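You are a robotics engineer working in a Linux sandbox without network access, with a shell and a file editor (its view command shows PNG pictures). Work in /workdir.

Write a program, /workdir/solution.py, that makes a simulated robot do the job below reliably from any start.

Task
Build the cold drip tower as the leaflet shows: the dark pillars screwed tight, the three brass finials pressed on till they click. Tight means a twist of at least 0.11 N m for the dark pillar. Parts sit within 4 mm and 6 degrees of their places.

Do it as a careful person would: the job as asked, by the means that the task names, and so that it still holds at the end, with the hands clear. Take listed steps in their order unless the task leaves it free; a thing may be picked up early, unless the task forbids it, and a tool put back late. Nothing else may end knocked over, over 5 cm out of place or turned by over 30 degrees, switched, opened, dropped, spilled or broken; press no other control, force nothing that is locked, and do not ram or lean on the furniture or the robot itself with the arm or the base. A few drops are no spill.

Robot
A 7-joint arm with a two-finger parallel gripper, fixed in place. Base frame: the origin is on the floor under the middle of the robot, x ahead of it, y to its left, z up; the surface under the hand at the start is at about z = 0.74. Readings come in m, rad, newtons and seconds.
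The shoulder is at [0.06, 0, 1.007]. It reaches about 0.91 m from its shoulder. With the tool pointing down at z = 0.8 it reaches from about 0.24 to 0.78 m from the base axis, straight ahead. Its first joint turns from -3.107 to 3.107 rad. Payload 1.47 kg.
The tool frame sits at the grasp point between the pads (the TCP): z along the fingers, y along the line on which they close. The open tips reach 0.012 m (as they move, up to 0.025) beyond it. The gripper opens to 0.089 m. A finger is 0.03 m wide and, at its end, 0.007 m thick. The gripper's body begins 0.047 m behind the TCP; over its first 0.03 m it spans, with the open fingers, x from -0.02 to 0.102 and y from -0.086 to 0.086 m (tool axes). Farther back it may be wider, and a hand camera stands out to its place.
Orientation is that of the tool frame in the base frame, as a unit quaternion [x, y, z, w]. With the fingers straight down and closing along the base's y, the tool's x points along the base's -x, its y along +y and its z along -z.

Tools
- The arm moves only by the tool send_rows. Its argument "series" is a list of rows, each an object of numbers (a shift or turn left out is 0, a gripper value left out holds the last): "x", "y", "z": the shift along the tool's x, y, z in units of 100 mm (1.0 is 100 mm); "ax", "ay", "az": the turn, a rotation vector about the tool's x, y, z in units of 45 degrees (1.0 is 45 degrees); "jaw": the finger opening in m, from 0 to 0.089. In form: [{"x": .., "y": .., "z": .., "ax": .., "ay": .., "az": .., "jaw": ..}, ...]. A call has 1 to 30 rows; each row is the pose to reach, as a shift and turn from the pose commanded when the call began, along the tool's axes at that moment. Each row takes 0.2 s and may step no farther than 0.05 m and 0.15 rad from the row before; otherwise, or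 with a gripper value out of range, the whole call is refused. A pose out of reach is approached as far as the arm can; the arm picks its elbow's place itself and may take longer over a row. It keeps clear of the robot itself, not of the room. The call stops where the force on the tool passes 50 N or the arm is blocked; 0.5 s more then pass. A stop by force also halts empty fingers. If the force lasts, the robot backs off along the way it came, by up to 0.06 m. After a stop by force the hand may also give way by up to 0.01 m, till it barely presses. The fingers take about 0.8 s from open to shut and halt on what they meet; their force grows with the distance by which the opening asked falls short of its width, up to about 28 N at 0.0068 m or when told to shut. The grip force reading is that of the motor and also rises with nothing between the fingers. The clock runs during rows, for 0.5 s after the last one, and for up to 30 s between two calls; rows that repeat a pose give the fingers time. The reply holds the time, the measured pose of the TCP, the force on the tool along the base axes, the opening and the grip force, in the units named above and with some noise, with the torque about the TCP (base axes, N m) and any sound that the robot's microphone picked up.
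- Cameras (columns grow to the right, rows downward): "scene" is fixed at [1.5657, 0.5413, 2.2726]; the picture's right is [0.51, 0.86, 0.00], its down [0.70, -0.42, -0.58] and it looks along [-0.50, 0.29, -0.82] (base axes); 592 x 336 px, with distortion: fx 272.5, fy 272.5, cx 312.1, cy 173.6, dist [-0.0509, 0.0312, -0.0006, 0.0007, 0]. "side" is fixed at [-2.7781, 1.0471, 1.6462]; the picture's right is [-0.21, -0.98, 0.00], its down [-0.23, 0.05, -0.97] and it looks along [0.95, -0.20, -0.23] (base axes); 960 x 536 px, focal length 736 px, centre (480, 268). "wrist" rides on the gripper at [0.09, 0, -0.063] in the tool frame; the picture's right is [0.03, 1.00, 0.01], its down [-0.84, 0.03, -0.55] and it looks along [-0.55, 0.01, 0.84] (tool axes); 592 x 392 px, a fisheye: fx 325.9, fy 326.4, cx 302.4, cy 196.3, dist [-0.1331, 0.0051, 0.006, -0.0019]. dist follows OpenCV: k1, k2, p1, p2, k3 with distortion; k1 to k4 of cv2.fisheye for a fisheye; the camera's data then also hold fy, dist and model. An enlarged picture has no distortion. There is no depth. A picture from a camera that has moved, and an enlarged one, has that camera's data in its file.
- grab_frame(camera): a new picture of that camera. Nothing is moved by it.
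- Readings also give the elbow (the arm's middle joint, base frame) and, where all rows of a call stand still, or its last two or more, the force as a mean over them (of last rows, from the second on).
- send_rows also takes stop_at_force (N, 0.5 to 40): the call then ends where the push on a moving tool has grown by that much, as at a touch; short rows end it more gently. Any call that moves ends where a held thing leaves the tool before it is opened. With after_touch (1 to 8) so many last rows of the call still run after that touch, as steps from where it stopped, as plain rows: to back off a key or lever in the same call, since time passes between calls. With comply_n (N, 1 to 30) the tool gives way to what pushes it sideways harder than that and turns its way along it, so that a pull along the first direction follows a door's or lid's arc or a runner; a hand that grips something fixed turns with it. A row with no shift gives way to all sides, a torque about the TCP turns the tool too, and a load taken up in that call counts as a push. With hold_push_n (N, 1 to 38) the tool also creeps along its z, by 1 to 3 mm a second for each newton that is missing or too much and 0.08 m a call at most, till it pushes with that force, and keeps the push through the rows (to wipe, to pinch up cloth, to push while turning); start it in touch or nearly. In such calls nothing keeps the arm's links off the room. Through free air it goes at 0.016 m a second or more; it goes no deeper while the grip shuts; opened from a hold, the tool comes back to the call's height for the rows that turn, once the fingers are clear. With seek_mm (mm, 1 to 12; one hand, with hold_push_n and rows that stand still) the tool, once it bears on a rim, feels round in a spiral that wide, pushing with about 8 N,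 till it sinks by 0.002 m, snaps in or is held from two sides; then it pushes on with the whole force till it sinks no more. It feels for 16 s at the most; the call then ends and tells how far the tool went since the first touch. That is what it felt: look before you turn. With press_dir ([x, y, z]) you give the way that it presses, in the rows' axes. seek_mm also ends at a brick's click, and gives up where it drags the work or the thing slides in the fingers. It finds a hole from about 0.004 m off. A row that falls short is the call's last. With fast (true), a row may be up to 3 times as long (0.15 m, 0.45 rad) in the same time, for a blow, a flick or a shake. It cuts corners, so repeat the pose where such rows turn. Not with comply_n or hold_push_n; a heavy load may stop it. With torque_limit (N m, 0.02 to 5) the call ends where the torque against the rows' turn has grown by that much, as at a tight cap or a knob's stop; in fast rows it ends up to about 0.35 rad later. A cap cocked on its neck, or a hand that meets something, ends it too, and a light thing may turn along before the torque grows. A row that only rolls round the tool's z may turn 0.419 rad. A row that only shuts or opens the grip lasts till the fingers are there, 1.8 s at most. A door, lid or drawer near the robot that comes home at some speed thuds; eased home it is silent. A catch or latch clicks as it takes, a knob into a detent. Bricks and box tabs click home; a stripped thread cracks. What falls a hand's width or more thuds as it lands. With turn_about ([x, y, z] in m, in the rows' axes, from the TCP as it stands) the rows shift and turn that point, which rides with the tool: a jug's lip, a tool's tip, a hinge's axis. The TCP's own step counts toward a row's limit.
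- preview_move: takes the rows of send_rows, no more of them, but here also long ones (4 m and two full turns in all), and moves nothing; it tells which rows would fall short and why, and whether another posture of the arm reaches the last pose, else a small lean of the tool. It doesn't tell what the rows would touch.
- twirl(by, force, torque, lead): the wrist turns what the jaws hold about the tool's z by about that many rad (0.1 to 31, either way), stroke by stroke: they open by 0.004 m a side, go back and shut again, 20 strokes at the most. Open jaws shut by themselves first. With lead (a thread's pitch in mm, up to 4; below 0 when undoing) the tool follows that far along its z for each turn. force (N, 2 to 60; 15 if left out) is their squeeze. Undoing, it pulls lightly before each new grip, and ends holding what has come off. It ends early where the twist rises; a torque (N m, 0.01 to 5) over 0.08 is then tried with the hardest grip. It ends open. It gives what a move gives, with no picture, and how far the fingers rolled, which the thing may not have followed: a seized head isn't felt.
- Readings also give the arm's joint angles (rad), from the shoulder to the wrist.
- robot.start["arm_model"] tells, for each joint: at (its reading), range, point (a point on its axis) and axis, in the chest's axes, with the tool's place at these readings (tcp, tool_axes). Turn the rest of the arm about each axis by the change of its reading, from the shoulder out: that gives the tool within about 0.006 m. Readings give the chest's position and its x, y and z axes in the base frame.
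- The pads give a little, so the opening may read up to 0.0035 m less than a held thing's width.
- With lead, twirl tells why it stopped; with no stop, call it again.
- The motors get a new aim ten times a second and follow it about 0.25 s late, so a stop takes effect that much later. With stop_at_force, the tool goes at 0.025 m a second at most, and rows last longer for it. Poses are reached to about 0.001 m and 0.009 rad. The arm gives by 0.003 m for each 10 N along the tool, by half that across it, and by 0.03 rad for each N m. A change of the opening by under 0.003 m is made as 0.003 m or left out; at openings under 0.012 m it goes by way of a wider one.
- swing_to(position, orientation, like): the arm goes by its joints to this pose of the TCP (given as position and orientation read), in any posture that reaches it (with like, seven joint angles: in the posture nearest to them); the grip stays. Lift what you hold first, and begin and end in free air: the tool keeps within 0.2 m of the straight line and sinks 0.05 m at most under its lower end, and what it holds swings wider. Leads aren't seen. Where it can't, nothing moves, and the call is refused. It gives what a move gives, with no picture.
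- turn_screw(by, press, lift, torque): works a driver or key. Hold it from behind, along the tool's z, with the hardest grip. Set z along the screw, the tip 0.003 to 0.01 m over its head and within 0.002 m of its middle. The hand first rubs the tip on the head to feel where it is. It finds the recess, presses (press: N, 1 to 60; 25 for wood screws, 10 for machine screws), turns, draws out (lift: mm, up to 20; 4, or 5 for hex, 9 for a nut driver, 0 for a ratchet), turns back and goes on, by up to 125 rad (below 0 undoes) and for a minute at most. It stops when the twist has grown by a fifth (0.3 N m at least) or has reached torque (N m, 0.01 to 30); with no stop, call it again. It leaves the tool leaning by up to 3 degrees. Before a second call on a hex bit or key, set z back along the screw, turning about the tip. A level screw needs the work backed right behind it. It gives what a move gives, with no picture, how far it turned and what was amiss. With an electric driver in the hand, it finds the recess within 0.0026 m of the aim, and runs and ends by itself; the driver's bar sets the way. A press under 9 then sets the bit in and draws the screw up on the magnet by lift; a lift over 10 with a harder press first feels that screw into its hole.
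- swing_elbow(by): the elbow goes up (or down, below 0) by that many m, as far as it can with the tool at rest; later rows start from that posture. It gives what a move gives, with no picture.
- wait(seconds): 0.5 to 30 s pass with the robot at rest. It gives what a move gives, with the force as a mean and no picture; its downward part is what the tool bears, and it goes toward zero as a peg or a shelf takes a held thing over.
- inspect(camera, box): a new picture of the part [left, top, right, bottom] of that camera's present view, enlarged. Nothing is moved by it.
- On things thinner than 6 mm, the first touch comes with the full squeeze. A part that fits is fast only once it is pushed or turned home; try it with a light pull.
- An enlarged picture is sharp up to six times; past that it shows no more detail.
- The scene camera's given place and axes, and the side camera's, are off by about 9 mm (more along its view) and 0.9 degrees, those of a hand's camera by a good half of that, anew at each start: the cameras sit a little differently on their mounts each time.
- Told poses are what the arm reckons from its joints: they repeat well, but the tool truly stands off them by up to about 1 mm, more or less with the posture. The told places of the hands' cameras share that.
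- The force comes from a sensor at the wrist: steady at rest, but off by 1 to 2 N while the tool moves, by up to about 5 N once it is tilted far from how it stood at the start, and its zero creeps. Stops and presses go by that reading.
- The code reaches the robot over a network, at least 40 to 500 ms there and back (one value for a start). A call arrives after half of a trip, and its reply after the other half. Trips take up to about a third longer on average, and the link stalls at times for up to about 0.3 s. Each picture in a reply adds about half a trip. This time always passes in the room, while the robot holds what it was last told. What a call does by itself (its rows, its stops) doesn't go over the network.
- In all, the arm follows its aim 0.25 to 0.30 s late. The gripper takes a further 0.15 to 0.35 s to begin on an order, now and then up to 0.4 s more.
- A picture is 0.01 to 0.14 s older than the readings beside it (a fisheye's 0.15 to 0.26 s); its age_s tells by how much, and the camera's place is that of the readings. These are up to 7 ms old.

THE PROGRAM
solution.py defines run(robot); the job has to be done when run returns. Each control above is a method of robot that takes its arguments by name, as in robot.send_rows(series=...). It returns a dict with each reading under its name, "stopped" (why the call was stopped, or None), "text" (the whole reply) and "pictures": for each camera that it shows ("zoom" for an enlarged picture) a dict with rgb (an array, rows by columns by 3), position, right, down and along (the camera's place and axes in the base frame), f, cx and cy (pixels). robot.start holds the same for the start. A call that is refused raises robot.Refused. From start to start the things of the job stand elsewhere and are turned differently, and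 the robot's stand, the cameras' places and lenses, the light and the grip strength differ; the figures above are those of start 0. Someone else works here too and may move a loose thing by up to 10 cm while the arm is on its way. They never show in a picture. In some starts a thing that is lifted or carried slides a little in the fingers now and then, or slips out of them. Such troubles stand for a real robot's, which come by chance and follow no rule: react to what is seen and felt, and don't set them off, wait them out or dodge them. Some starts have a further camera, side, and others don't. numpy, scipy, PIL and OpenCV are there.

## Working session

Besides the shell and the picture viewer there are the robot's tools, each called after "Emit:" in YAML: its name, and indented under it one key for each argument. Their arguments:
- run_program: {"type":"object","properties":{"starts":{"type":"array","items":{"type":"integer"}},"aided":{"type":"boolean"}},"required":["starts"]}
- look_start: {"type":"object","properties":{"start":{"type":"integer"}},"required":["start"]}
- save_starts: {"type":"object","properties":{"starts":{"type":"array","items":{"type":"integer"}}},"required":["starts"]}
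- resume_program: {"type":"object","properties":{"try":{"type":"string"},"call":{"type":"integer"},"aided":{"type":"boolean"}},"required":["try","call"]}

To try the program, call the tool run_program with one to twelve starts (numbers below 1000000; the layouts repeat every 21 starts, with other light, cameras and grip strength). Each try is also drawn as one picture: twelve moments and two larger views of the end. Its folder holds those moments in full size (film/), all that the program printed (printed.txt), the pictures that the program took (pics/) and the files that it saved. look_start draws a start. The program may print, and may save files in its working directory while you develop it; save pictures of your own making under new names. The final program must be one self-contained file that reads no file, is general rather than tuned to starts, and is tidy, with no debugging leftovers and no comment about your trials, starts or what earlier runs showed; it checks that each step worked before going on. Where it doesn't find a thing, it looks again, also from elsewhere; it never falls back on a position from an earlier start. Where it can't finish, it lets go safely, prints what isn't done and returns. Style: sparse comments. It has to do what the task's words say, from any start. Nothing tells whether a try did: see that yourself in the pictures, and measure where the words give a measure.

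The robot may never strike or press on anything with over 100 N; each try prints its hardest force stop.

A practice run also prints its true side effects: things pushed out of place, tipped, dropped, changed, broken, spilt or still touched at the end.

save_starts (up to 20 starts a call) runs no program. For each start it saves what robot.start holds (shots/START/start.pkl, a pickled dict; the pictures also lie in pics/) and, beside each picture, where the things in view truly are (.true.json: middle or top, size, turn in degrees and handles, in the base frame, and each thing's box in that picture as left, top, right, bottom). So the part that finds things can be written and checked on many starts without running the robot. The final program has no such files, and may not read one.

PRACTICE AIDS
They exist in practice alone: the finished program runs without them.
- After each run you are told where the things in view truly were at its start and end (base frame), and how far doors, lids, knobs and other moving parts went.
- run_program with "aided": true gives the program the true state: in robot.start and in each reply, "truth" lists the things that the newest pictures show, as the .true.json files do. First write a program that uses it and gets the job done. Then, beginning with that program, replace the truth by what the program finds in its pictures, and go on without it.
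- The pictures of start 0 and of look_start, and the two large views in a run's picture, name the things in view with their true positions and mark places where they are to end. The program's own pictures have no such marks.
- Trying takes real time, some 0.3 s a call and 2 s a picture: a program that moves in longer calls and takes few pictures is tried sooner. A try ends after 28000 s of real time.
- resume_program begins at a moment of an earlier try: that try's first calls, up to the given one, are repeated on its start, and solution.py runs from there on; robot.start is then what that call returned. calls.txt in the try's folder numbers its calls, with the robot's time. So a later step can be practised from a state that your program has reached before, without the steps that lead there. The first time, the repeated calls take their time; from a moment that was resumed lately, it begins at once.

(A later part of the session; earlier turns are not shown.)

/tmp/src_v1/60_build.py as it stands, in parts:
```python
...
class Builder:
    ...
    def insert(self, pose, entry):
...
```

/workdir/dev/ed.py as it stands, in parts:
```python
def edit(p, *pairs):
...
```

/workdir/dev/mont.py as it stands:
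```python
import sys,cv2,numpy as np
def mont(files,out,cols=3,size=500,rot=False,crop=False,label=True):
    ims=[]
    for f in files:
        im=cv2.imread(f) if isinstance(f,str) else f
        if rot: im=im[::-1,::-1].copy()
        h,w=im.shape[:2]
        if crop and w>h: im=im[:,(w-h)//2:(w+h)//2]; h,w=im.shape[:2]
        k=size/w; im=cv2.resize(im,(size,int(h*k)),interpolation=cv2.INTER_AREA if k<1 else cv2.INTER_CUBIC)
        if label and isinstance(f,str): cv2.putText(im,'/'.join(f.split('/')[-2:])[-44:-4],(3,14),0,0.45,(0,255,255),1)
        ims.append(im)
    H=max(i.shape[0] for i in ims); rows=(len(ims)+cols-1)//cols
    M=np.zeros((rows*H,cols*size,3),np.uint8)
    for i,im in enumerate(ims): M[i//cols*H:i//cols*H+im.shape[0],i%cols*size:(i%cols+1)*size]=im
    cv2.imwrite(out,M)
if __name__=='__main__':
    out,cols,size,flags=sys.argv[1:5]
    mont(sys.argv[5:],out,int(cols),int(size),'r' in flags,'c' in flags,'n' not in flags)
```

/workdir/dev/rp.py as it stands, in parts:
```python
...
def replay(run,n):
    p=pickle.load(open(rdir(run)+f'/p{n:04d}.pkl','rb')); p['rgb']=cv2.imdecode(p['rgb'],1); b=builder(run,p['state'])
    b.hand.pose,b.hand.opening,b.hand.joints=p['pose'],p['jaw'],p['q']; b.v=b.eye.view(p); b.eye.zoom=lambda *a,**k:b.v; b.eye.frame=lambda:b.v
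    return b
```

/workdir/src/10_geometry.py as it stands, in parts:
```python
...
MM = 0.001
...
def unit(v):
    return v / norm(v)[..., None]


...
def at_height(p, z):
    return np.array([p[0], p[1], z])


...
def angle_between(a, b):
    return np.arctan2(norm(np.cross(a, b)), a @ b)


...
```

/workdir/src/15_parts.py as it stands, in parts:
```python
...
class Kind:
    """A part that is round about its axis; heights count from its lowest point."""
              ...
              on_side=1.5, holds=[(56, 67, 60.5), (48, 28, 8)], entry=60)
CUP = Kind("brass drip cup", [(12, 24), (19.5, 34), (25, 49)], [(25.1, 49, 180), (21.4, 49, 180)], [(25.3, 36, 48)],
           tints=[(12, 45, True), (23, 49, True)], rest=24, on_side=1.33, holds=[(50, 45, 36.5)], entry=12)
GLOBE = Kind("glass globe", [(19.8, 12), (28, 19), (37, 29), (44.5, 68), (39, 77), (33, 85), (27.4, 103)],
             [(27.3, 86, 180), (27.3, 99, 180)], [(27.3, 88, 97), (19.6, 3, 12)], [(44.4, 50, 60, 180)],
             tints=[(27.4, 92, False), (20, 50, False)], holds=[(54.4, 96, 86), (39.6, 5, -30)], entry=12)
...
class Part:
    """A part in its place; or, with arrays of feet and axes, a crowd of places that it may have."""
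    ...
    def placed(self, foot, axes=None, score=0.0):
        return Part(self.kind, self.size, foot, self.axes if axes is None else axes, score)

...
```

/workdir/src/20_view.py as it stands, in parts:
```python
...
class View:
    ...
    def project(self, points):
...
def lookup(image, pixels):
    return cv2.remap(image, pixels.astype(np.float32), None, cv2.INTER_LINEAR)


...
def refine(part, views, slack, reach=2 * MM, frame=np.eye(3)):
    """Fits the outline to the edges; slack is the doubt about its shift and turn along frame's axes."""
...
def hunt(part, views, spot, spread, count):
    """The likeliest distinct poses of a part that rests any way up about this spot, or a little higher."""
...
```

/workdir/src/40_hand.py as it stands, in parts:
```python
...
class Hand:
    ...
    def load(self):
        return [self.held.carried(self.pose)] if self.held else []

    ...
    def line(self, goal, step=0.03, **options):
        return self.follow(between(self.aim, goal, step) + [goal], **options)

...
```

```bash
cd /workdir && cat dev/hooks.py dev/mk.sh dev/rp.py dev/sm.py dev/ln.sh dev/pic.py dev/ed.py; ls dev runs
```

```text
# ======== practice hooks
import pickle, time, traceback, os
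np.set_printoptions(suppress=True, linewidth=200)
_f = lambda v, k=1e3, n=1: str(np.round(np.asarray(v, float) * k, n).tolist()).replace(' ', '')
class _Robot:
    def __init__(s, r): s.r = r; s.start = r.start; s.Refused = r.Refused; s.n = 0; s.truth = r.start.get('truth'); s.log = open('log.txt', 'w')
    def __getattr__(s, name):
        def call(**k):
            s.n += 1
            r = getattr(s.r, name)(**k)
            if r.get('truth'): s.truth = r['truth']
            who = '>'.join(f.name for f in traceback.extract_stack()[:-1] if f.name in _NAMES)[-44:]
            if name == 'preview_move' and ('short by' in r['text']): _say('  preview', s.n, r['text'][:160])
            if 'position' in r:
                std = ('time_s', 'position', 'orientation', 'force', 'torque', 'grip_', 'joint', 'elbow', 'chest', 'mean force', 'truth')
                extra = ' '.join(l for l in r['text'].split('\n') if not l.startswith(std))
                opts = {a: b for a, b in k.items() if a not in ('series', 'press_dir', 'position', 'orientation', 'like')}
                print(f"#{s.n} {r['time_s']:.0f}s {who} {name if name != 'send_rows' else len(k['series'])} {opts or ''} p{_f(r['position'])} F{_f(r.get('mean force', r['force']), 1)} T{_f(r['torque'], 1, 2)} w{r['grip_width']*1e3:.1f} q{_f(r['joint angles'], 1)} {extra[:260]}", file=s.log, flush=True)
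                if name == 'twirl' or 'heard' in extra or 'reach' in extra or (r['stopped'] and 'stop_at_force' not in k): _say('  ' + name, s.n, k.get('hold_push_n', ''), _f(r['force'], 1), extra[:120])
            return r
        return call
_NAMES = {n for c in (Builder, Eye, Hand) for n in vars(c)} - {'build', 'install', 'follow', 'line'}
_R = None
def _say(*a):
    print(*a, file=_R.log, flush=True)
def _draw(v, parts, name):
    im = np.asarray(v.picture['rgb'])[..., ::-1].copy(); im[v.clear < 0.5, 0] = 120
    for p in parts:
        for u in outline(p, v, 3)[0][0]:
            if abs(u).max() < 5000: cv2.circle(im, tuple(int(x) for x in np.round(u * 8)), 7, (255, 0, 255), -1, cv2.LINE_AA, 3)
    cv2.imwrite(f'v{_R.n:04d}_{name}.jpg', im)
def _wrap(cls, name, after):
    old = getattr(cls, name)
    def new(self, *a, **k):
        pre = copy.deepcopy(a[0].foot) if a and isinstance(a[0], Part) else copy.copy(getattr(getattr(self, 'hand', None), 'held', None))
        r = old(self, *a, **k); after(self, r, pre, *a); return r
    setattr(cls, name, new)
def _view(s, v, pre, p):
    s.last = v; v.file = os.path.abspath(f'p{_R.n:04d}.pkl')
    q = dict(p); q['rgb'] = cv2.imencode('.png', p['rgb'])[1]
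    pickle.dump(dict(q, pose=s.hand.pose, jaw=s.hand.opening, q=s.hand.joints, mount=s.mount, state=_state(s.room, s, s.hand)), open(f'p{_R.n:04d}.pkl', 'wb'))
_short = lambda p: p.kind.name.split()[0 if 'pillar' in p.kind.name else -1]
_last = [0]; _refine = refine
def refine(*a, **k):
    r = _refine(*a, **k); _last[0] = r.score; return r
_D = lambda p: p and (round(float(p.score), 2), _f(p.middle, 1e3, 0), int(np.degrees(p.tilt)))
def _seek(s, r, pre, *a):
    _say('  seek', _R.n, 'done')
def _strays(s, r, pre, *a):
    _say('  strays', _R.n, [_D(p) for p in r])
_views = []; _hunt = hunt
def hunt(p, v, *a):
    r = _hunt(p, v, *a); _views[:] = [v, r]; return r
def _examine(s, r, pre, p, *a):
    _draw(s.last, [r] if r else _views[1][:1] if _views else [], 'exam_' + _short(p)); _say('  examine', _R.n, _short(p), _D(p), '->', _D(r), '' if r or not _views else [_D(x) for x in _views[1][:1]]); _views.clear()
def _confirm(s, r, pre, p, *a):
    _draw(s.last, [r or p], 'see_' + _short(p)); _say('  confirm', _R.n, _short(p), r and (round(float(r.score), 2), _f(r.middle), 'moved', _f(r.foot - pre), 'axis', _f(r.axis, 1, 3)))
def _measure(s, r, pre, p, *a):
    r, p = bool(r), r or p.placed(p.foot, score=_last[0])
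    _draw(s.last, [p], 'tower_' + _short(p)); _say('  measure', _R.n, _short(p), r, round(float(p.score), 2), _f(p.foot), 'moved', _f(p.foot - pre), 'axis', _f(p.axis[:2], 1, 3), 'spin', _f(bearing(p.axes[:, 0]), 57.3))
def _held(s, r, pre, *a):
    h = s.hand.held; _draw(s.last, [h.carried(s.hand.pose)], 'held_' + _short(h)); _say('  held', _R.n, _short(h), round(float(h.score), 2), 'foot moved', _f(h.foot - pre.foot), 'turned', _f(turn_of(h.axes @ pre.axes.T), 1, 3))
def _stock(s, r, pre, *a):
    _say('  stock', [(_short(p), round(float(p.score), 2), _f(p.middle[:2], 1e3, 0)) for p in s.room.loose])
def _cal(s, r, pre, *a):
    _say('  cal', len(a[1]), _f(s.mount), 'base', _f(r.foot), round(r.size * 1e3, 4))
_P = lambda p: p and (p.kind.name, p.size, p.foot, p.axes, p.score)
_K = {k.name: k for k in KIT + [BASE]}
_U = lambda t: t and Part(_K[t[0]], *t[1:])
def _state(room, eye, hand):
    return dict(table=room.table, fixtures=room.fixtures, loose=[_P(p) for p in room.loose], tower=[_P(p) for p in room.tower], mount=eye.mount, neutral=eye.neutral, held=_P(hand.held), aim=hand.aim, n=_R.n, homes=[_P(p) for p in room.homes], stations=[(pose, os.path.basename(v.file)) for pose, v in eye.stations])
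for _n, _a in (('view', _view), ('confirm', _confirm), ('measure', _measure), ('measure_held', _held), ('take_stock', _stock), ('seek', _seek), ('strays', _strays), ('examine', _examine), ('calibrate', _cal)): _wrap(Eye, _n, _a)
_grasp = Builder.grasp
def _grasped(s, p, pose, w):
    h = p.seen_from(pose); lean = angle_between(pose[1][:, 2], -UP); pitch = np.arctan2(h.axis[0], -h.axis[2])
    if lean > 0.2 or p.lying and p.kind is not FINIAL: _say('  grasp', _R.n, _short(p), f'lean {lean:.2f} pitch {pitch:.2f} w {w*1e3:.0f}')
    return _grasp(s, p, pose, w)
Builder.grasp = _grasped
_note = Hand.note
def _noted(s, r):
    try: _note(s, r)
    except Trouble:
        p = s.load[0]; _say('  SLIP', _R.n, _short(p), f'h {(p.bottom - s.room.table)*1e3:.0f} d {norm((p.foot - s.room.tower[0].foot)[:2])*1e3:.0f} w {s.opening*1e3:.0f}'); raise
Hand.note = _noted
_al = Builder.aligned
def _aligned(s, t):
    s.hand.goal = _al(s, t); return s.hand.goal
Builder.aligned = _aligned
_feel = Hand.feel
def _felt(s, *a, **k):
    r = _feel(s, *a, **k)
    if traceback.extract_stack()[-2].name == 'lower': _say('  lowered', _R.n, r, _f(s.pose[0] - s.goal[0]), 'F', _f(s.reading['force'], 1))
    return r
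Hand.feel = _felt
_init = Trouble.__init__
def _trouble(s, *a): _init(s, *a); _say('  TROUBLE', _R.n, *a)
Trouble.__init__ = _trouble
class _Stop(BaseException): pass
_install = Builder.install
def _inst(s, seat):
    k = len(s.room.tower)
    pickle.dump(_state(s.room, s.eye, s.hand), open(f'state{k}.pkl', 'wb')); _say(f'STEP {k} {seat.kind.name} after call {_R.n} cpu {time.process_time():.0f}')
    if k > _LAST: raise _Stop
    return _install(s, seat)
Builder.install = _inst
_run = run
def run(robot):
    global _R
    _R = _Robot(robot)
    try:
        if _RESUME:
            st = pickle.load(open(_RESUME, 'rb')); first = pickle.load(open(os.path.dirname(_RESUME) + '/start.pkl', 'rb')); now = _R.start; _R.start = first
            pickle.dump(first, open('start.pkl', 'wb'))
            def survey(eye):
                room, hand = eye.room, eye.hand; hand.note(now); _R.n = st['n']
                room.table, room.fixtures, room.loose, room.tower = st['table'], st['fixtures'], [_U(p) for p in st['loose']], [_U(p) for p in st['tower']]
                eye.mount, eye.neutral, hand.held, hand.aim = st['mount'], st['neutral'], _U(st['held']), st['aim']; eye.lens.remount(eye.mount)
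                room.homes = [_U(p) for p in st['homes']]
                for pose, name in st['stations']:
                    p = pickle.load(open(os.path.dirname(_RESUME) + '/' + name, 'rb')); pickle.dump(p, open(name, 'wb')); p['rgb'] = cv2.imdecode(p['rgb'], 1)
                    eye.stations.append((pose, View(p, eye.mount))); eye.stations[-1][1].file = name
            Eye.survey = survey
        else:
            pickle.dump(dict(robot.start), open('start.pkl', 'wb'))
        _run(_R); _say('END', _R.n)
    except _Stop: pass
    except Exception: _say(traceback.format_exc()); print(traceback.format_exc().splitlines()[-1])
#!/bin/bash
# mk.sh LAST [try step]
cd /workdir
R=None; [ -n "$2" ] && R="'/workdir/runs/$2/state$3.pkl'" && grep "^STEP $3 " runs/$2/log.txt
( cat src/*.py; echo; echo "_LAST=$1; _RESUME=$R"; cat dev/hooks.py ) > solution.py && python3 -c "exec(open('solution.py').read())"
exec(open('/workdir/dev/off.py').read())
_U=lambda t:t and Part(KINDS[t[0]],*t[1:]); _say=print
_f = lambda v, k=1e3, n=1: str(np.round(np.asarray(v, float) * k, n).tolist()).replace(' ', '')
def rdir(run): return sorted(glob.glob(f'/workdir/runs/{run}')+glob.glob(f'/workdir/runs/{run}_*'))[0]
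def builder(run,st,stations=False):
    class R: start=pickle.load(open(rdir(run)+'/start.pkl','rb'))
    if isinstance(st,int): st=pickle.load(open(rdir(run)+f'/state{st}.pkl','rb'))
    b=Builder(R); room,eye,hand=b.room,b.eye,b.hand
    room.table, room.fixtures, room.loose, room.tower = st['table'], st['fixtures'], [_U(p) for p in st['loose']], [_U(p) for p in st['tower']]
    eye.mount, eye.neutral, hand.held, hand.aim = st['mount'], st['neutral'], _U(st['held']), st['aim']; eye.lens.remount(eye.mount); hand.pose=hand.aim
    room.homes=[_U(p) for p in st.get('homes',[])]
    for pose,name in st.get('stations',[]) if stations else []:
        p=pickle.load(open(rdir(run)+'/'+name,'rb')); p['rgb']=cv2.imdecode(p['rgb'],1); eye.stations.append((pose,View(p,eye.mount)))
    return b
def replay(run,n):
    p=pickle.load(open(rdir(run)+f'/p{n:04d}.pkl','rb')); p['rgb']=cv2.imdecode(p['rgb'],1); b=builder(run,p['state'])
    b.hand.pose,b.hand.opening,b.hand.joints=p['pose'],p['jaw'],p['q']; b.v=b.eye.view(p); b.eye.zoom=lambda *a,**k:b.v; b.eye.frame=lambda:b.v
    return b
import sys,glob,re
# compact summary of logs: one token group per step
for r in sys.argv[1:]:
  for d in sorted(glob.glob(f'/workdir/runs/{r}*')):
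    out=[]
    try: L=open(d+'/log.txt').read().split('\n')
    except FileNotFoundError: continue
    for l in L:
        w=l.replace("'",'').replace('(',' ').replace(', ',' ').split()
        if not w or l[0]=='#': continue
        if w[0]=='STEP': out.append(f'|{w[1]}'+(w[2] if w[3]=='pillar' else w[w.index("after")-1])[:3])
        elif w[0]=='confirm': out.append('c'+w[3].lstrip('0') if w[3]=='None' or float(w[3])<0.7 else '')
        elif w[0]=='held':
            mv=max(abs(x) for x in eval(w[6])); out.append(f'h{w[1]}:{w[3]}/{mv}' if float(w[3])<0.7 or mv>2.5 else '')
        elif w[0]=='measure':
            mv=max(abs(x) for x in eval(w[7])); out.append(f'm{w[1]}{w[2][:3]}:{w[3][0]}{w[4]}/{mv}' if (w[3]=='False' and w[2]!='cup') or 0<float(w[4])<0.6 or mv>2.2 else '')
        elif w[0]=='lowered': out.append(str(eval(w[3])[2]))
        elif w[0]=='twirl':
            m=re.search(r'rolled: (\S+)',l); out.append('tw'+(f'{float(m[1]):.1f}' if m else '?')+('!' if 'torque asked' in l else '['+l.split('stopped:')[1]+']' if 'stopped' in l else ''))
        elif w[0]=='swing_to': out.append('U')
        elif w[0]=='cal': out.append('s'+w[-1])
        elif w[0]=='stock': out.append('stock')
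        elif w[0]=='preview': out.append('P'+w[1] if 'short by' in l else '')
        elif w[0]=='send_rows' and 'heard' in l: out.append(l.split('heard: ')[1][:30]+'@'+(w[2] if w[2][0]!='[' else '#'+w[1]))
        elif w[0] in('examine','grasp','SLIP','DROP','TROUBLE','END','send_rows') or re.match(r'\S*(Error|Trouble|Refused)',l): out.append('<'+l.strip()[:110]+'>')
    print(d.split('/')[-1],' '.join(o for o in out if o),'\n')
#!/bin/bash
# ln.sh run from to [width]: all log lines between two calls
awk -v a=$2 -v b=$3 '/^#/{n=substr($1,2)+0} n>=a && n<=b' /workdir/runs/$1/log.txt | sed "s/'//g; s/, / /g; s/ T\[[^]]*\]//; s/look_down_on>hover>//; s/>go_along//; s/stopped in row \([0-9]*\): the force on the tool changed.*/touch\1/; s/stop_at_force: //" | cut -c1-${4:-170}
import sys,glob,pickle,cv2
sys.path.insert(0,'/workdir/dev')
from mont import mont
# pic.py cols size run:call ...   (overlay if there is one, else the raw picture)
ims=[]
for a in sys.argv[3:]:
    if ':' in a: r,a=a.split(':')
    n=int(a); d=glob.glob(f'/workdir/runs/{r}')[0]; f=glob.glob(f'{d}/v{n:04d}*')
    if not f: n=max(k for k in [int(x[-8:-4]) for x in glob.glob(f'{d}/p*.pkl')] if k<=n)
    im=cv2.imread(f[-1]) if f else cv2.imdecode(pickle.load(open(f'{d}/p{n:04d}.pkl','rb'))['rgb'],1)[...,::-1].copy()
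    h,w=im.shape[:2]
    if h>w: im=cv2.copyMakeBorder(im,0,0,0,h-w,0)
    cv2.putText(im,f'{r} {n}',(4,22),0,0.8,(0,255,255),2); ims.append(im)
mont(ims,'/tmp/a.png',int(sys.argv[1]),int(sys.argv[2]))
def edit(p, *pairs):
    import glob
    p=glob.glob(f'/workdir/src/*{p}.py')[0] if '/' not in p else p
    s=open(p).read()
    for a,b in pairs:
        if isinstance(a,tuple):
            i=s.index(a[0]); j=s.index(a[1],i) if a[1] else len(s); s=s[:i]+b+s[j:]
        else:
            assert s.count(a)==1,(s.count(a),a); s=s.replace(a,b)
    open(p,'w').write(s)
dev:
ba.py
cal.pkl
collect.py
drops.py
ed.py
hooks.py
lay.py
lg.sh
ln.sh
mk.sh
mont.py
off.py
pic.py
prof.py
rp.py
sm.py
t_cal.py
t_dims.py
t_exam.py
t_find.py
t_hunt.py
truth.py
xlib.py

runs:
003_start1
004_start1
005_start1
006_start0
006_start1
007_start1
008_start1
009_start3
010_start2
010_start3
011_start13
011_start16
011_start18
011_start2
011_start20
011_start25
011_start29
011_start3
011_start30
011_start35
011_start6
011_start7
012_start3
013_start3
014_start3
015_start3
016_start3
017_start3
018_start3
019_start3
020_start15
020_start18
020_start2
020_start9
021_start15
021_start18
021_start2
021_start9
022_start15
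023_start15
024_start2
024_start30
024_start9
025_start3
025_start9
026_start15
026_start18
026_start2
026_start4
027_start0
```

```bash
cd /workdir && cat dev/off.py dev/t_exam.py dev/drops.py | head -150; python3 dev/pic.py 3 520 026_start15:483 485 487 489 496 504
```

```text
import pickle,glob,sys,time,json,os
sys.path.insert(0,'/workdir/dev')
for f in sorted(glob.glob('/workdir/src/*.py')): exec(compile(open(f).read(),f,'exec'))
from mont import mont
np.set_printoptions(suppress=True,linewidth=200)
def load(path):
    D=pickle.load(open(path,'rb'))
    for p in D['pics'].values(): p['rgb']=cv2.imdecode(p['rgb'],1)
    return D
def mkview(p,mount=np.zeros(6)):
    v=View(p,mount); b=finger_balls(p['jaw']); b=np.vstack([b,b*[1,-1,1,1]]); b[:,:3]=p['pose'][0]+b[:,:3]@p['pose'][1].T; b[:,3]+=0.003; v.hide(b); v.joints=np.array(p['q']); return v
def draw(v,parts,k=1):
    im=np.asarray(v.picture['rgb'])[...,::-1].copy(); im[v.clear<0.5]//=2; im[v.clear<0.5,0]+=60
    im=cv2.resize(im,None,fx=k,fy=k,interpolation=cv2.INTER_CUBIC)
    for p in parts:
        px=(outline(p,v,3)[0][0]+0.5)*k-0.5
        for u in px:
            if abs(u).max()<5000: cv2.circle(im,tuple(int(x) for x in np.round(u*8)),6,(255,0,255),-1,cv2.LINE_AA,3)
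    return im
KINDS={k.name:k for k in [BASE,DARK,PALE,CARAFE,SHELF,TUBE,BASKET,CUP,GLOBE,COVER,FINIAL]}
exec(open('/workdir/dev/rp.py').read())
ims=[]
for r in sys.argv[1:]:
    r,_,ks=r.partition(':')
    C=pickle.load(open(rdir(r)+'/cases.pkl','rb'))
    for k,c in enumerate(C):
        if ks and str(k) not in ks.split(','): continue
        ns=[n for n in range(c['close'][0]+1,c['close'][1]+1) if os.path.exists(rdir(r)+f'/p{n:04d}.pkl')]
        if len(ns)<2: continue
        B=[replay(r,n) for n in ns]; views=[b.v for b in B]; b=B[0]; t=c['truth']; q=list(views)
        b.eye.go=lambda p:bool(q); b.eye.zoom=lambda *a:q.pop()
        base=b.room.tower[0]; kind=KINDS[c['kind']]
        part=Part(kind,base.size,at_height(t['centre'],b.room.table)+[0.01,-0.012,0]); t0=time.time()
        g=b.eye.examine(part); t1=time.time()
        if not g:
            F=hunt(part,views,at_height(part.middle,b.room.table),3); print(r,k,c['kind'],None,[(round(float(f.score),2),_f(f.middle-t['centre'],1e3,0),int(1e3*(f.bottom-b.room.table)),bool(b.eye.unoccupied(f,np.zeros((1,3)))[0])) for f in F]); continue
        h={CARAFE:28,TUBE:134,BASKET:159,GLOBE:299,COVER:395,CUP:262,FINIAL:286,DARK:18,SHELF:136,PALE:146}[kind]
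        target=Part(kind, base.size, base.pillar_places(h)[0] if kind in (DARK, PALE, FINIAL) else base.at(h))
        d=b.plan_grip(g,target); p=d or b.plan_grip(g); s=''
        if not p:
            for cost,held,w in grips(g)[:2]:
                for sp in level_spins(g,held):
                    pose=pose_for(g,held,sp); cy=b.room.cylinders(); G=[clearance(carried(hand_balls(w+0.014),pose),c[None]) for c in cy]
                    if pose[1][2,2]<0: s+=f"\n    {np.argmin(G)}/{len(b.room.fixtures)} {min(G)*1e3:.1f} {_f(cy[np.argmin(G)][6:],1e3,0)} roll {b.hand.arm.attitude(pose)[0]:.1f} reach {b.hand.arm.reach(pose[0]):.2f} bottom {1e3*(g.bottom-b.room.table):.1f}"
        if p: H=g.seen_from(p[0]); s=f"{'direct' if d else 'indirect'} lean {angle_between(p[0][1][:,2],-UP):.2f} pitch {np.arctan2(H.axis[0],-H.axis[2]):.2f} w {p[1]*1e3:.0f} foot {_f(H.foot,1e3,0)}"
        print(r,k,c['kind'],round(g.score,2),'err',_f(g.middle-t['centre'],1e3,0),'tilt',int(np.degrees(g.tilt)),t['tilt'],f'{t1-t0:.0f}s {time.time()-t1:.1f}s',s)
        ims.append(draw(views[len(views)//2],[g]))
mont(ims,'/tmp/a.png',7,270)

# ======== practice: let go of each part somewhere on its way and look at where it lands
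def _build(s):
    rng = np.random.default_rng(int(abs(s.hand.pose[0][1]) * 1e6)); hand, eye, room = s.hand, s.eye, s.room
    eye.survey(); base = room.tower[0]; cases = []
    pickle.dump(_state(room, eye, hand), open('state1.pkl', 'wb'))
    plan = [(CARAFE, 28), (TUBE, 134), (BASKET, 159), (GLOBE, 299), (COVER, 395), (CUP, 262), (FINIAL, 286), (FINIAL, 286), (DARK, 18), (SHELF, 136), (FINIAL, 286), (PALE, 146), (DARK, 18), (SHELF, 276), (PALE, 146), (DARK, 18)]
    for kind, h in plan:
        _say(f'STEP {len(cases)} {kind.name} after call {_R.n} cpu {time.process_time():.0f}')
        try:
            target = Part(kind, base.size, base.pillar_places(h)[0] if kind in (DARK, PALE, FINIAL) else base.at(h))
            if not any(p.kind is kind for p in room.loose): continue
            s.pick(target)
            follow = hand.follow
            skip = [rng.random() < 0.55]
            def dropping(poses, **k):
                if skip.pop() if skip else False:
                    if norm((hand.held.carried(poses[-1]).foot - target.foot)[:2]) > 0.03: return follow(poses)
                if kind in (GLOBE, TUBE, CARAFE): poses = [p for p in poses if hand.held.carried(p).foot[2] < room.table + 0.17]
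                poses = poses + poses[-1:] * 2
                n = int(rng.integers(1, max(2, len(poses) - 3))); first = max(0, n - 24)
                if first: follow(poses[:first])
                rows = hand.rows(poses[first:n + 3]); rows[n - first - 1]['jaw'] = min(OPEN, hand.opening + 0.012)
                s.missing = hand.held.carried(poses[n]); hand.held = None
                hand.note(_R.send_rows(series=rows)); raise _Stop
            hand.follow = dropping
            try: s.bring(target)
            except _Stop: pass
            finally: del hand.follow
            part = s.missing; first = _R.n
            azimuth, radius = eye.arm.azimuth(part.middle), eye.arm.reach(part.middle); T = []
            for a in azimuth + np.linspace(-0.2, 0.2, 5) / radius:
                if eye.sweep([a], np.clip(radius, 0.42, 0.66), 0.42): T += [t for t in _R.truth if t['name'] == kind.name]
            known = [p.middle for p in room.loose if p.kind is kind] + [np.array(c['truth']['centre']) for c in cases if c['kind'] == kind.name]
            T = [t for t in T if all(norm(np.array(t['centre']) - m) > 0.012 for m in known)]
            if not T:
                eye.go(eye.viewpoint(at_height(part.middle, room.table), 0.36)); eye.zoom([part.placed(at_height(part.middle, room.table))], 0.15)
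                T = [t for t in _R.truth if t['name'] == kind.name and all(norm(np.array(t['centre']) - m) > 0.012 for m in known)]
            if not T: _say('DROP', kind.name, _f(part.foot - room.table * UP, 1e3, 0), 'GONE'); continue
            t = T[0]; c = np.array(t['centre']); mid = _R.n
            _say('DROP', kind.name, _f(part.foot - room.table * UP, 1e3, 0), '->', _f(c - room.table * UP, 1e3, 0), 'went', _f(norm((c - part.foot)[:2]), 1e3, 0), 'tilt', t['tilt'])
            if c[2] < room.table: continue
            for roll in (-1.7, 0, 1.7):
                if any(eye.go(eye.viewpoint(c, d, roll, lean)) for d in (0.27, 0.33) for lean in (0, 0.3)):
                    eye.zoom([Part(FINIAL, base.size, c - 0.012 * UP)], 0.03 if kind is FINIAL else 0.09)
            cases.append(dict(kind=kind.name, truth=t, lost=_P(part), wide=(first, mid), close=(mid, _R.n), all=_R.truth)); pickle.dump(cases, open('cases.pkl', 'wb'))
            room.fixtures.append(post(at_height(c, room.table), t['foot_top_z'][1] - room.table, kind.radius * base.size))
        except (Trouble, _R.Refused) as e:
            _say('  skipped', e); s.release()
Builder.build = _build
```

View /tmp/a.png

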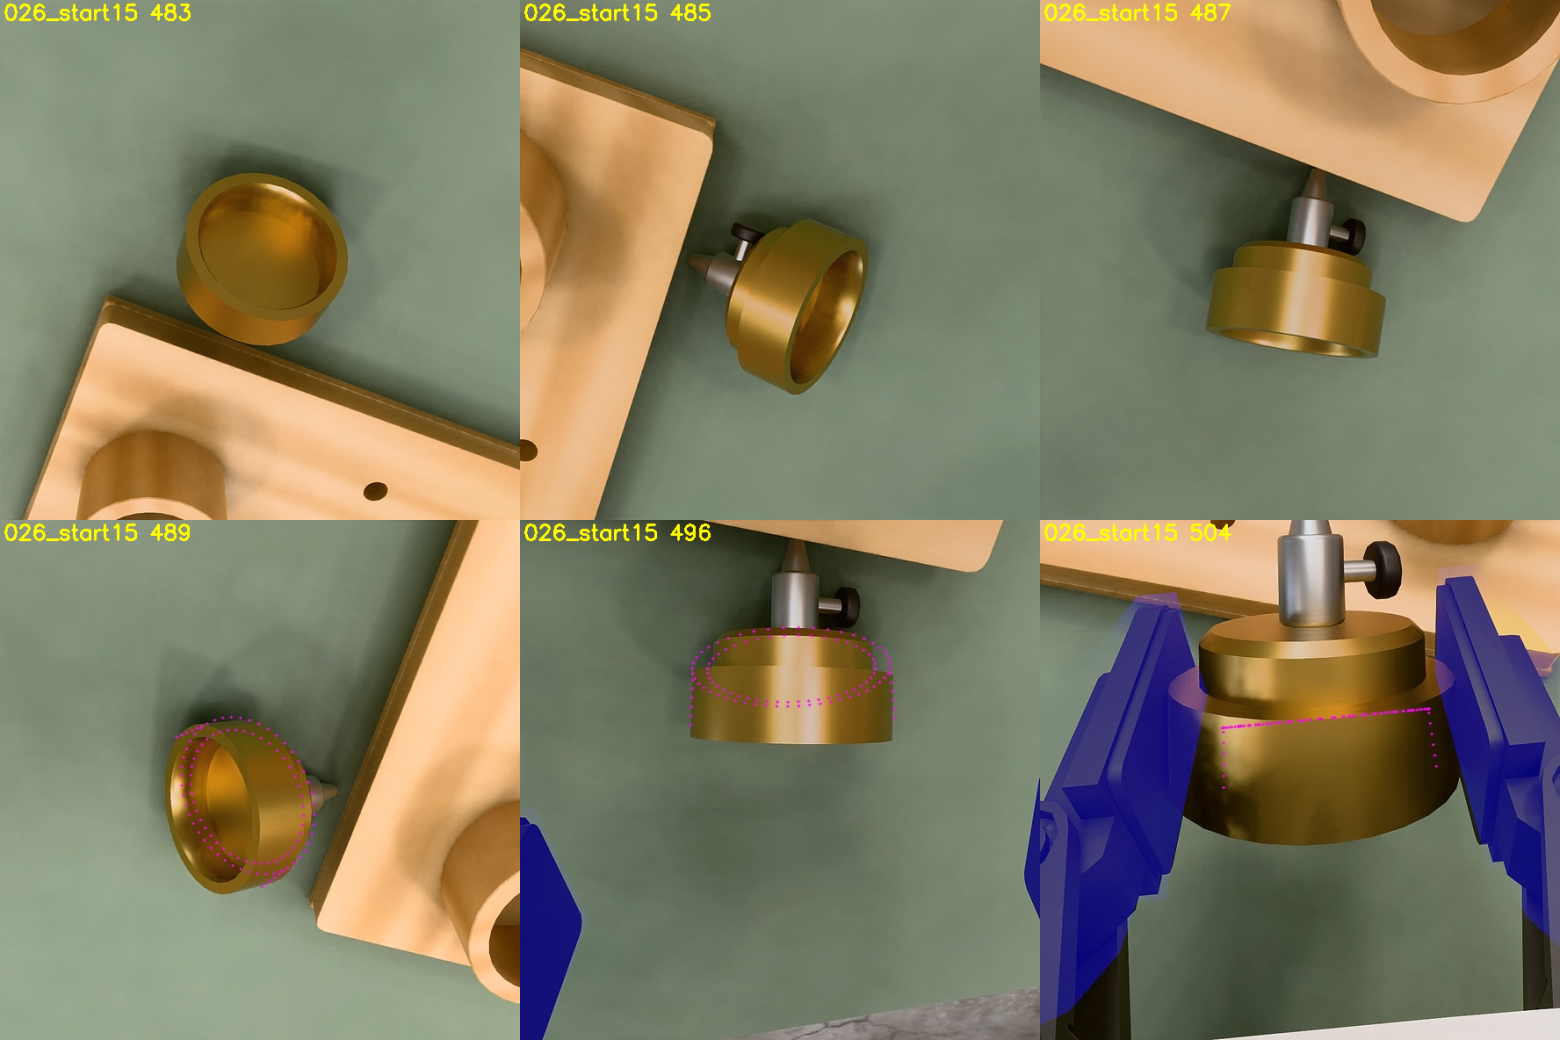

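```bash
cd /workdir && cat > /tmp/cup.py <<'E'
exec(open('/workdir/dev/rp.py').read())
B=[replay('026_start15',n) for n in (483,485,487,489,496)]; V=[b.v for b in B]; b=B[0]; size=b.room.tower[0].size
print(size, b.room.table)
def mk(h1=32,h2=24,r2=20,h3=9,r3=6):
    return Kind("brass drip cup", [(3,h3),(r3, h2-1), (r2, h1), (25, 49)], [(25.1, 49, 180), (21.4, 49, 180),(25.1,h1,180),(r2,h2,180)], [(25.1, h1+1, 48),(r2,h2+1,h1-1),(r3,h3+1,h2-2)],
           tints=[(12, 45, True), (23, 49, True)], rest=24, on_side=1.33, holds=[(50, 45, 36.5)], entry=12)
K=mk()
old=[p for p in B[4].room.loose if p.kind is CUP][0]; print(old.middle)
P=Part(K,size,old.foot)
F=hunt(P,V,at_height(old.middle,b.room.table),0.03,3)
for f in F: print(f.score,f.middle,np.degrees(f.tilt),(f.bottom-b.room.table)*1e3)
# fit on the mouth only
K0=Kind("c",K.stack,K.rings[:2],[K.flanks[0]])
g=refine(Part(K0,size,F[0].foot,F[0].axes),V,[3*MM]*3+[0.1]*3); g=refine(g,V,[3*MM]*3+[0.1]*3); print(g.score,np.degrees(g.tilt), (g.foot[2]-b.room.table)*1e3)
pickle.dump((g.foot,g.axes),open('/tmp/cup.pkl','wb'))
# rectified side pictures: plane through the axis, facing the camera
ims=[]
for v in (V[2],V[4],V[1]):
    ray=unit(v.origin-g.middle); side=unit(np.cross(g.axis,ray)); print('angle to axis',np.degrees(angle_between(ray,g.axis)))
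    r,h=np.meshgrid(np.arange(-30,30,0.1),np.arange(54,-10,-0.1))
    pts=g.foot+size*(r[...,None]*side+h[...,None]*g.axis)
    im=lookup(np.asarray(v.picture['rgb'])[...,::-1].copy(),v.project(pts))
    for hh in range(-10,55,5):
        y=int((54-hh)*10); cv2.line(im,(0,y),(600,y),(255,255,255) if hh%10==0 else (200,120,120),1); cv2.putText(im,str(hh),(2,y-2),0,0.45,(0,0,255),1)
    for rr in range(-30,30,5): cv2.line(im,((rr+30)*10,0),((rr+30)*10,640),(255,255,255) if rr%10==0 else (200,120,120),1)
    ims.append(im)
cv2.imwrite('/tmp/a.png',np.hstack(ims))
E
python3 /tmp/cup.py; python3 - <<'E'
import json,glob
for s in (15,0,3):
  for f in glob.glob(f'/workdir/shots/{s}/pics/*scene*.true.json')[:1]:
    d=json.load(open(f)); d=d if isinstance(d,list) else d.get('things',d)
    for t in d:
        if 'cup' in t['name'] or 'base' in t['name']: print(s,t)
E
```

```text
0.001073680870519177 0.7460928466204376
[ 0.46569017 -0.31311401  0.78551772]
0.6311363140528112 [ 0.49046313 -0.31499994  0.76186004] 55.69545384243448 -2.8788445955584274
0.3804324465818819 [ 0.48154076 -0.31259599  0.77990795] 173.24559349465096 4.5355068497772155
0.3173929109471879 [ 0.47046047 -0.31273773  0.75067427] 14.297364724486021 -21.704458084601086
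0.8451698265347412 55.88838042954775 0.7409401086000411
angle to axis 79.17647505213826
angle to axis 82.97675569974173
angle to axis 66.38628652218134
15 {'name': 'tower base', 'centre': [0.423, 0.02, 0.763], 'size': [0.194, 0.194, 0.038], 'yaw': -89.0, 'tilt': 0, 'foot_top_z': [0.744, 0.782], 'box': [289, 128, 341, 169]}
15 {'name': 'brass drip cup', 'centre': [0.58, -0.341, 0.797], 'size': [0.054, 0.054, 0.054], 'yaw': -106.0, 'tilt': 0, 'foot_top_z': [0.77, 0.824], 'box': [282, 80, 293, 89]}
0 {'name': 'tower base', 'centre': [0.337, 0.348, 0.757], 'size': [0.17, 0.17, 0.033], 'yaw': -113.0, 'tilt': 0, 'foot_top_z': [0.74, 0.773], 'box': [177, 174, 204, 198]}
0 {'name': 'brass drip cup', 'centre': [0.669, 0.214, 0.786], 'size': [0.047, 0.047, 0.047], 'yaw': -3.0, 'tilt': 0, 'foot_top_z': [0.763, 0.81], 'box': [177, 228, 187, 237]}
3 {'name': 'tower base', 'centre': [0.601, 0.195, 0.768], 'size': [0.194, 0.194, 0.038], 'yaw': -63.0, 'tilt': 0, 'foot_top_z': [0.749, 0.787], 'box': [177, 177, 208, 206]}
3 {'name': 'brass drip cup', 'centre': [0.82, -0.137, 0.802], 'size': [0.054, 0.054, 0.054], 'yaw': -23.0, 'tilt': 0, 'foot_top_z': [0.775, 0.829], 'box': [168, 243, 179, 254]}
```

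View /tmp/a.png

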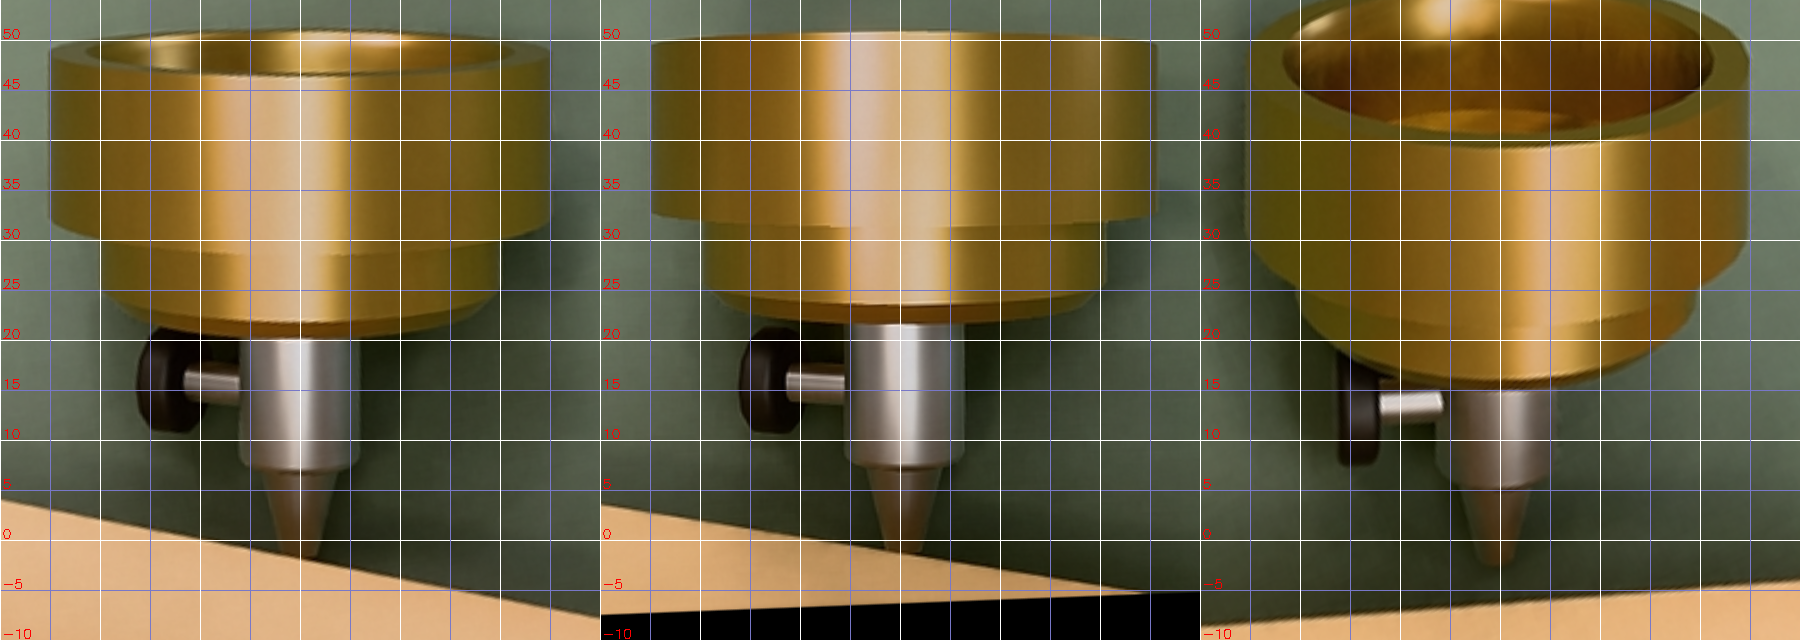

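```bash
cd /workdir && cat > /tmp/e.py <<'E'
import sys; sys.path.insert(0,'/workdir/dev')
from ed import edit
edit('parts',(('CUP = Kind','GLOBE = Kind'),'''CUP = Kind("brass drip cup", [(3, 7), (6, 23), (20, 32), (25, 49)],
           [(25.1, 49, 180), (21.4, 49, 180), (25.1, 32, 180), (20.1, 24.5, 180)], [(25.3, 34, 48), (20.1, 25, 31), (6, 8, 20)],
           tints=[(12, 45, True), (23, 49, True)], rest=24, on_side=1.0, holds=[(50, 43, 35)], entry=12)
'''),(("holds=[(19.5, 27, 15.5), (58, 11, 3)], entry=9"),"holds=[(19.5, 27, 15.5), (58, 11, 3)], entry=8"))
edit('build',("placed(GLOBE), 93.5)","placed(GLOBE), 95)"))
edit('arm',("(0, 0, 70, 0, 0, 54), (0, 0, 65, 65, 0, 52), (0, 0, 0, 76, 0, 52), (0, 0, 0, 76, 50, 50)])","(0, 0, 15, 0, 0, 52), (0, 0, 15, 76, -10, 52), (0, 0, 0, 76, 0, 52), (0, 0, 0, 76, 50, 50)])"),
 ("(-55, 0, -125, 22), (-55, 0, -150, 22)]","(-50, 12, -112, 22), (-50, -12, -112, 22), (-50, 0, -135, 22)]"))
E
python3 /tmp/e.py; python3 dev/sm.py 026_start4 026_start18; grep -n "swing_to.*stopped\|swing_to.*heard" runs/026_start4/log.txt runs/026_start18/log.txt | cut -c1-330; cat /tmp/t2.py
```

```text
026_start4 s1.0407 stock s1.0406 |1dar 4.2 tw18.5 tw0.5! |2dar 4.3 tw18.5 tw0.5! |3dar 4.2 tw18.9 tw0.2! |4car -0.2 |5she -0.5 |6tub -0.2 |7bas -0.2 |8pal -0.2 |9pal -0.3 |10pal 2.5 2.6 |11she thud stopped in row 13: the he@#308 <TROUBLE 308 the round shelf slipped from the fingers> <SLIP 308 shelf h 349 d 196 w 14> <examine 331 shelf (0.78, '[610.0,-92.0,741.0]', 1) -> (0.88, '[610.0,-91.0,742.0]', 0)> 0.0 |12fin 4.3 snap@28 |13fin 3.8 <TROUBLE 418 there is no clear way for the hand> snap@20 |14fin 3.5 snap@28 |15cup U U <grasp 481 cup lean 0.30 pitch 0.30 w 52> m491she:F0.28/0.0 <TROUBLE 491 the tower is not where it was> 2.0 1.8 |16glo 0.6 |17cov h545:0.89/3.4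 2.9 2.9 <END 557> 

026_start18 s0.9242 stock s0.9246 |1dar 4.1 tw18.3 tw2.3! |2dar 3.5 tw18.5 tw2.3! |3dar <TROUBLE 105 there is no room for the hand> <grasp 113 dark lean 0.30 pitch 0.30 w 19> 8.3 8.6 2.7 tw19.0 tw2.3! |4car -0.3 |5she -0.5 |6tub -0.5 |7bas -0.2 |8pal 2.1 2.1 m268pal:T0.88/2.3 |9pal <grasp 270 pale lean 0.30 pitch 0.30 w 19> 0.6 |10pal 0.4 |11she <send_rows 328  [-0.8,0.3,-0.4] stopped in row 5: the held thing left the tool; the commanded pose is now the m> <TROUBLE 328 the round shelf slipped from the fingers> <SLIP 328 shelf h 80 d 182 w 24> <examine 351 shelf (0.78, '[603.0,-19.0,755.0]', 8) -> (0.89, '[601.0,-19.0,753.0]', 8)> 0.9 |12fin 2.0 snap@20 |13fin cNone <examine 422 finial (0.64, '[393.0,415.0,746.0]', 85) -> (0.67, '[394.0,413.0,750.0]', 34)> <TROUBLE 429 the fingers did not close on the brass finial> cNone <examine 449 finial (0.67, '[394.0,413.0,750.0]', 34) -> None [(0.54, '[394.0,414.0,740.0]', 155)]> <TROUBLE 449 there is no brass finial where one seemed to be> <examine 469 finial (0.73, '[408.0,515.0,749.0]', 0) -> None [(0.55, '[408.0,516.0,740.0]', 160)]> <examine 477 finial (0.69, '[395.0,360.0,740.0]', 2) -> None [(0.2, '[394.0,395.0,769.0]', 154)]> <examine 512 finial (0.58, '[690.0,130.0,746.0]', 85) -> (0.89, '[688.0,130.0,746.0]', 89)> 1.5 snap@20 |14fin 2.4 U <TROUBLE 574 the hand was held up: the force on the tool passed its limit at 68 N (the readings are from after > snap stops so far: 1, the hard@#575 |15cup <grasp 598 cup lean 0.60 pitch 0.60 w 46> 0.8 |16glo 1.3 |17cov 2.8 2.8 m664cov:T0.94/2.8 <END 665> 

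runs/026_start4/log.txt:489:#478 1108s fetch>locate>look_down_on>hover>travel>swing swing_to  p[514.0,-460.8,1021.3] F[11.3,-3.8,15.7] T[1.42,-0.01,-1.17] w88.8 q[-0.5,0.7,0.0,0.9,-0.7,1.6,0.9] heard: pop
runs/026_start4/log.txt:490:  swing_to 478  [11.3,-3.8,15.7] heard: pop
runs/026_start4/log.txt:491:#479 1111s fetch>locate>look_down_on>hover>travel>swing swing_to  p[440.5,-650.5,1002.1] F[0.1,0.1,0.2] T[-0.01,0.05,0.0] w88.8 q[-1.0,0.9,0.0,0.7,-0.0,1.3,0.0] heard: pop, thud
runs/026_start4/log.txt:492:  swing_to 479  [0.1,0.1,0.2] heard: pop, thud
runs/026_start18/log.txt:559:#574 1320s secure>press>hover>travel>swing swing_to  p[552.6,-233.6,1041.6] F[-2.2,3.9,4.1] T[0.4,0.09,0.23] w0.0 q[0.9,0.5,-1.0,2.0,-1.1,1.3,1.9] heard: pop, pop, snap stops so far: 1, the hardest at 68 N stopped: the force on the tool passed its limit at 68 N (the readings are from after the stop);
runs/026_start18/log.txt:560:  swing_to 574  [-2.2,3.9,4.1] heard: pop, pop, snap stops so far: 1, the hardest at 68 N stopped: the force on the tool passed its limit at 68 N (the 
exec(open('/workdir/dev/rp.py').read())
d=rdir('027_start0'); arm=Arm(pickle.load(open(d+'/start.pkl','rb'))); ims=[]
for p,q in pickle.load(open(d+'/arm.pkl','rb')):
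    v=View(p,np.zeros(6)); im=np.asarray(p['rgb'])[...,::-1].copy()
    for B in np.vstack([arm.balls(q),carried(hand_balls(OPEN)[-11:],arm.pose(q))]):
        cv2.circle(im,tuple(int(x) for x in v.project(B[:3])),int(B[3]/v.pixel_size(B[:3])),(255,0,255),1,cv2.LINE_AA)
    cv2.circle(im,tuple(int(x) for x in v.project(arm.pose(q)[0])),4,(0,255,255),-1)
    ims.append(im)
mont([ims[k] for k in (0,1,2,4,5,6)],"/tmp/a.png",3,640)
```

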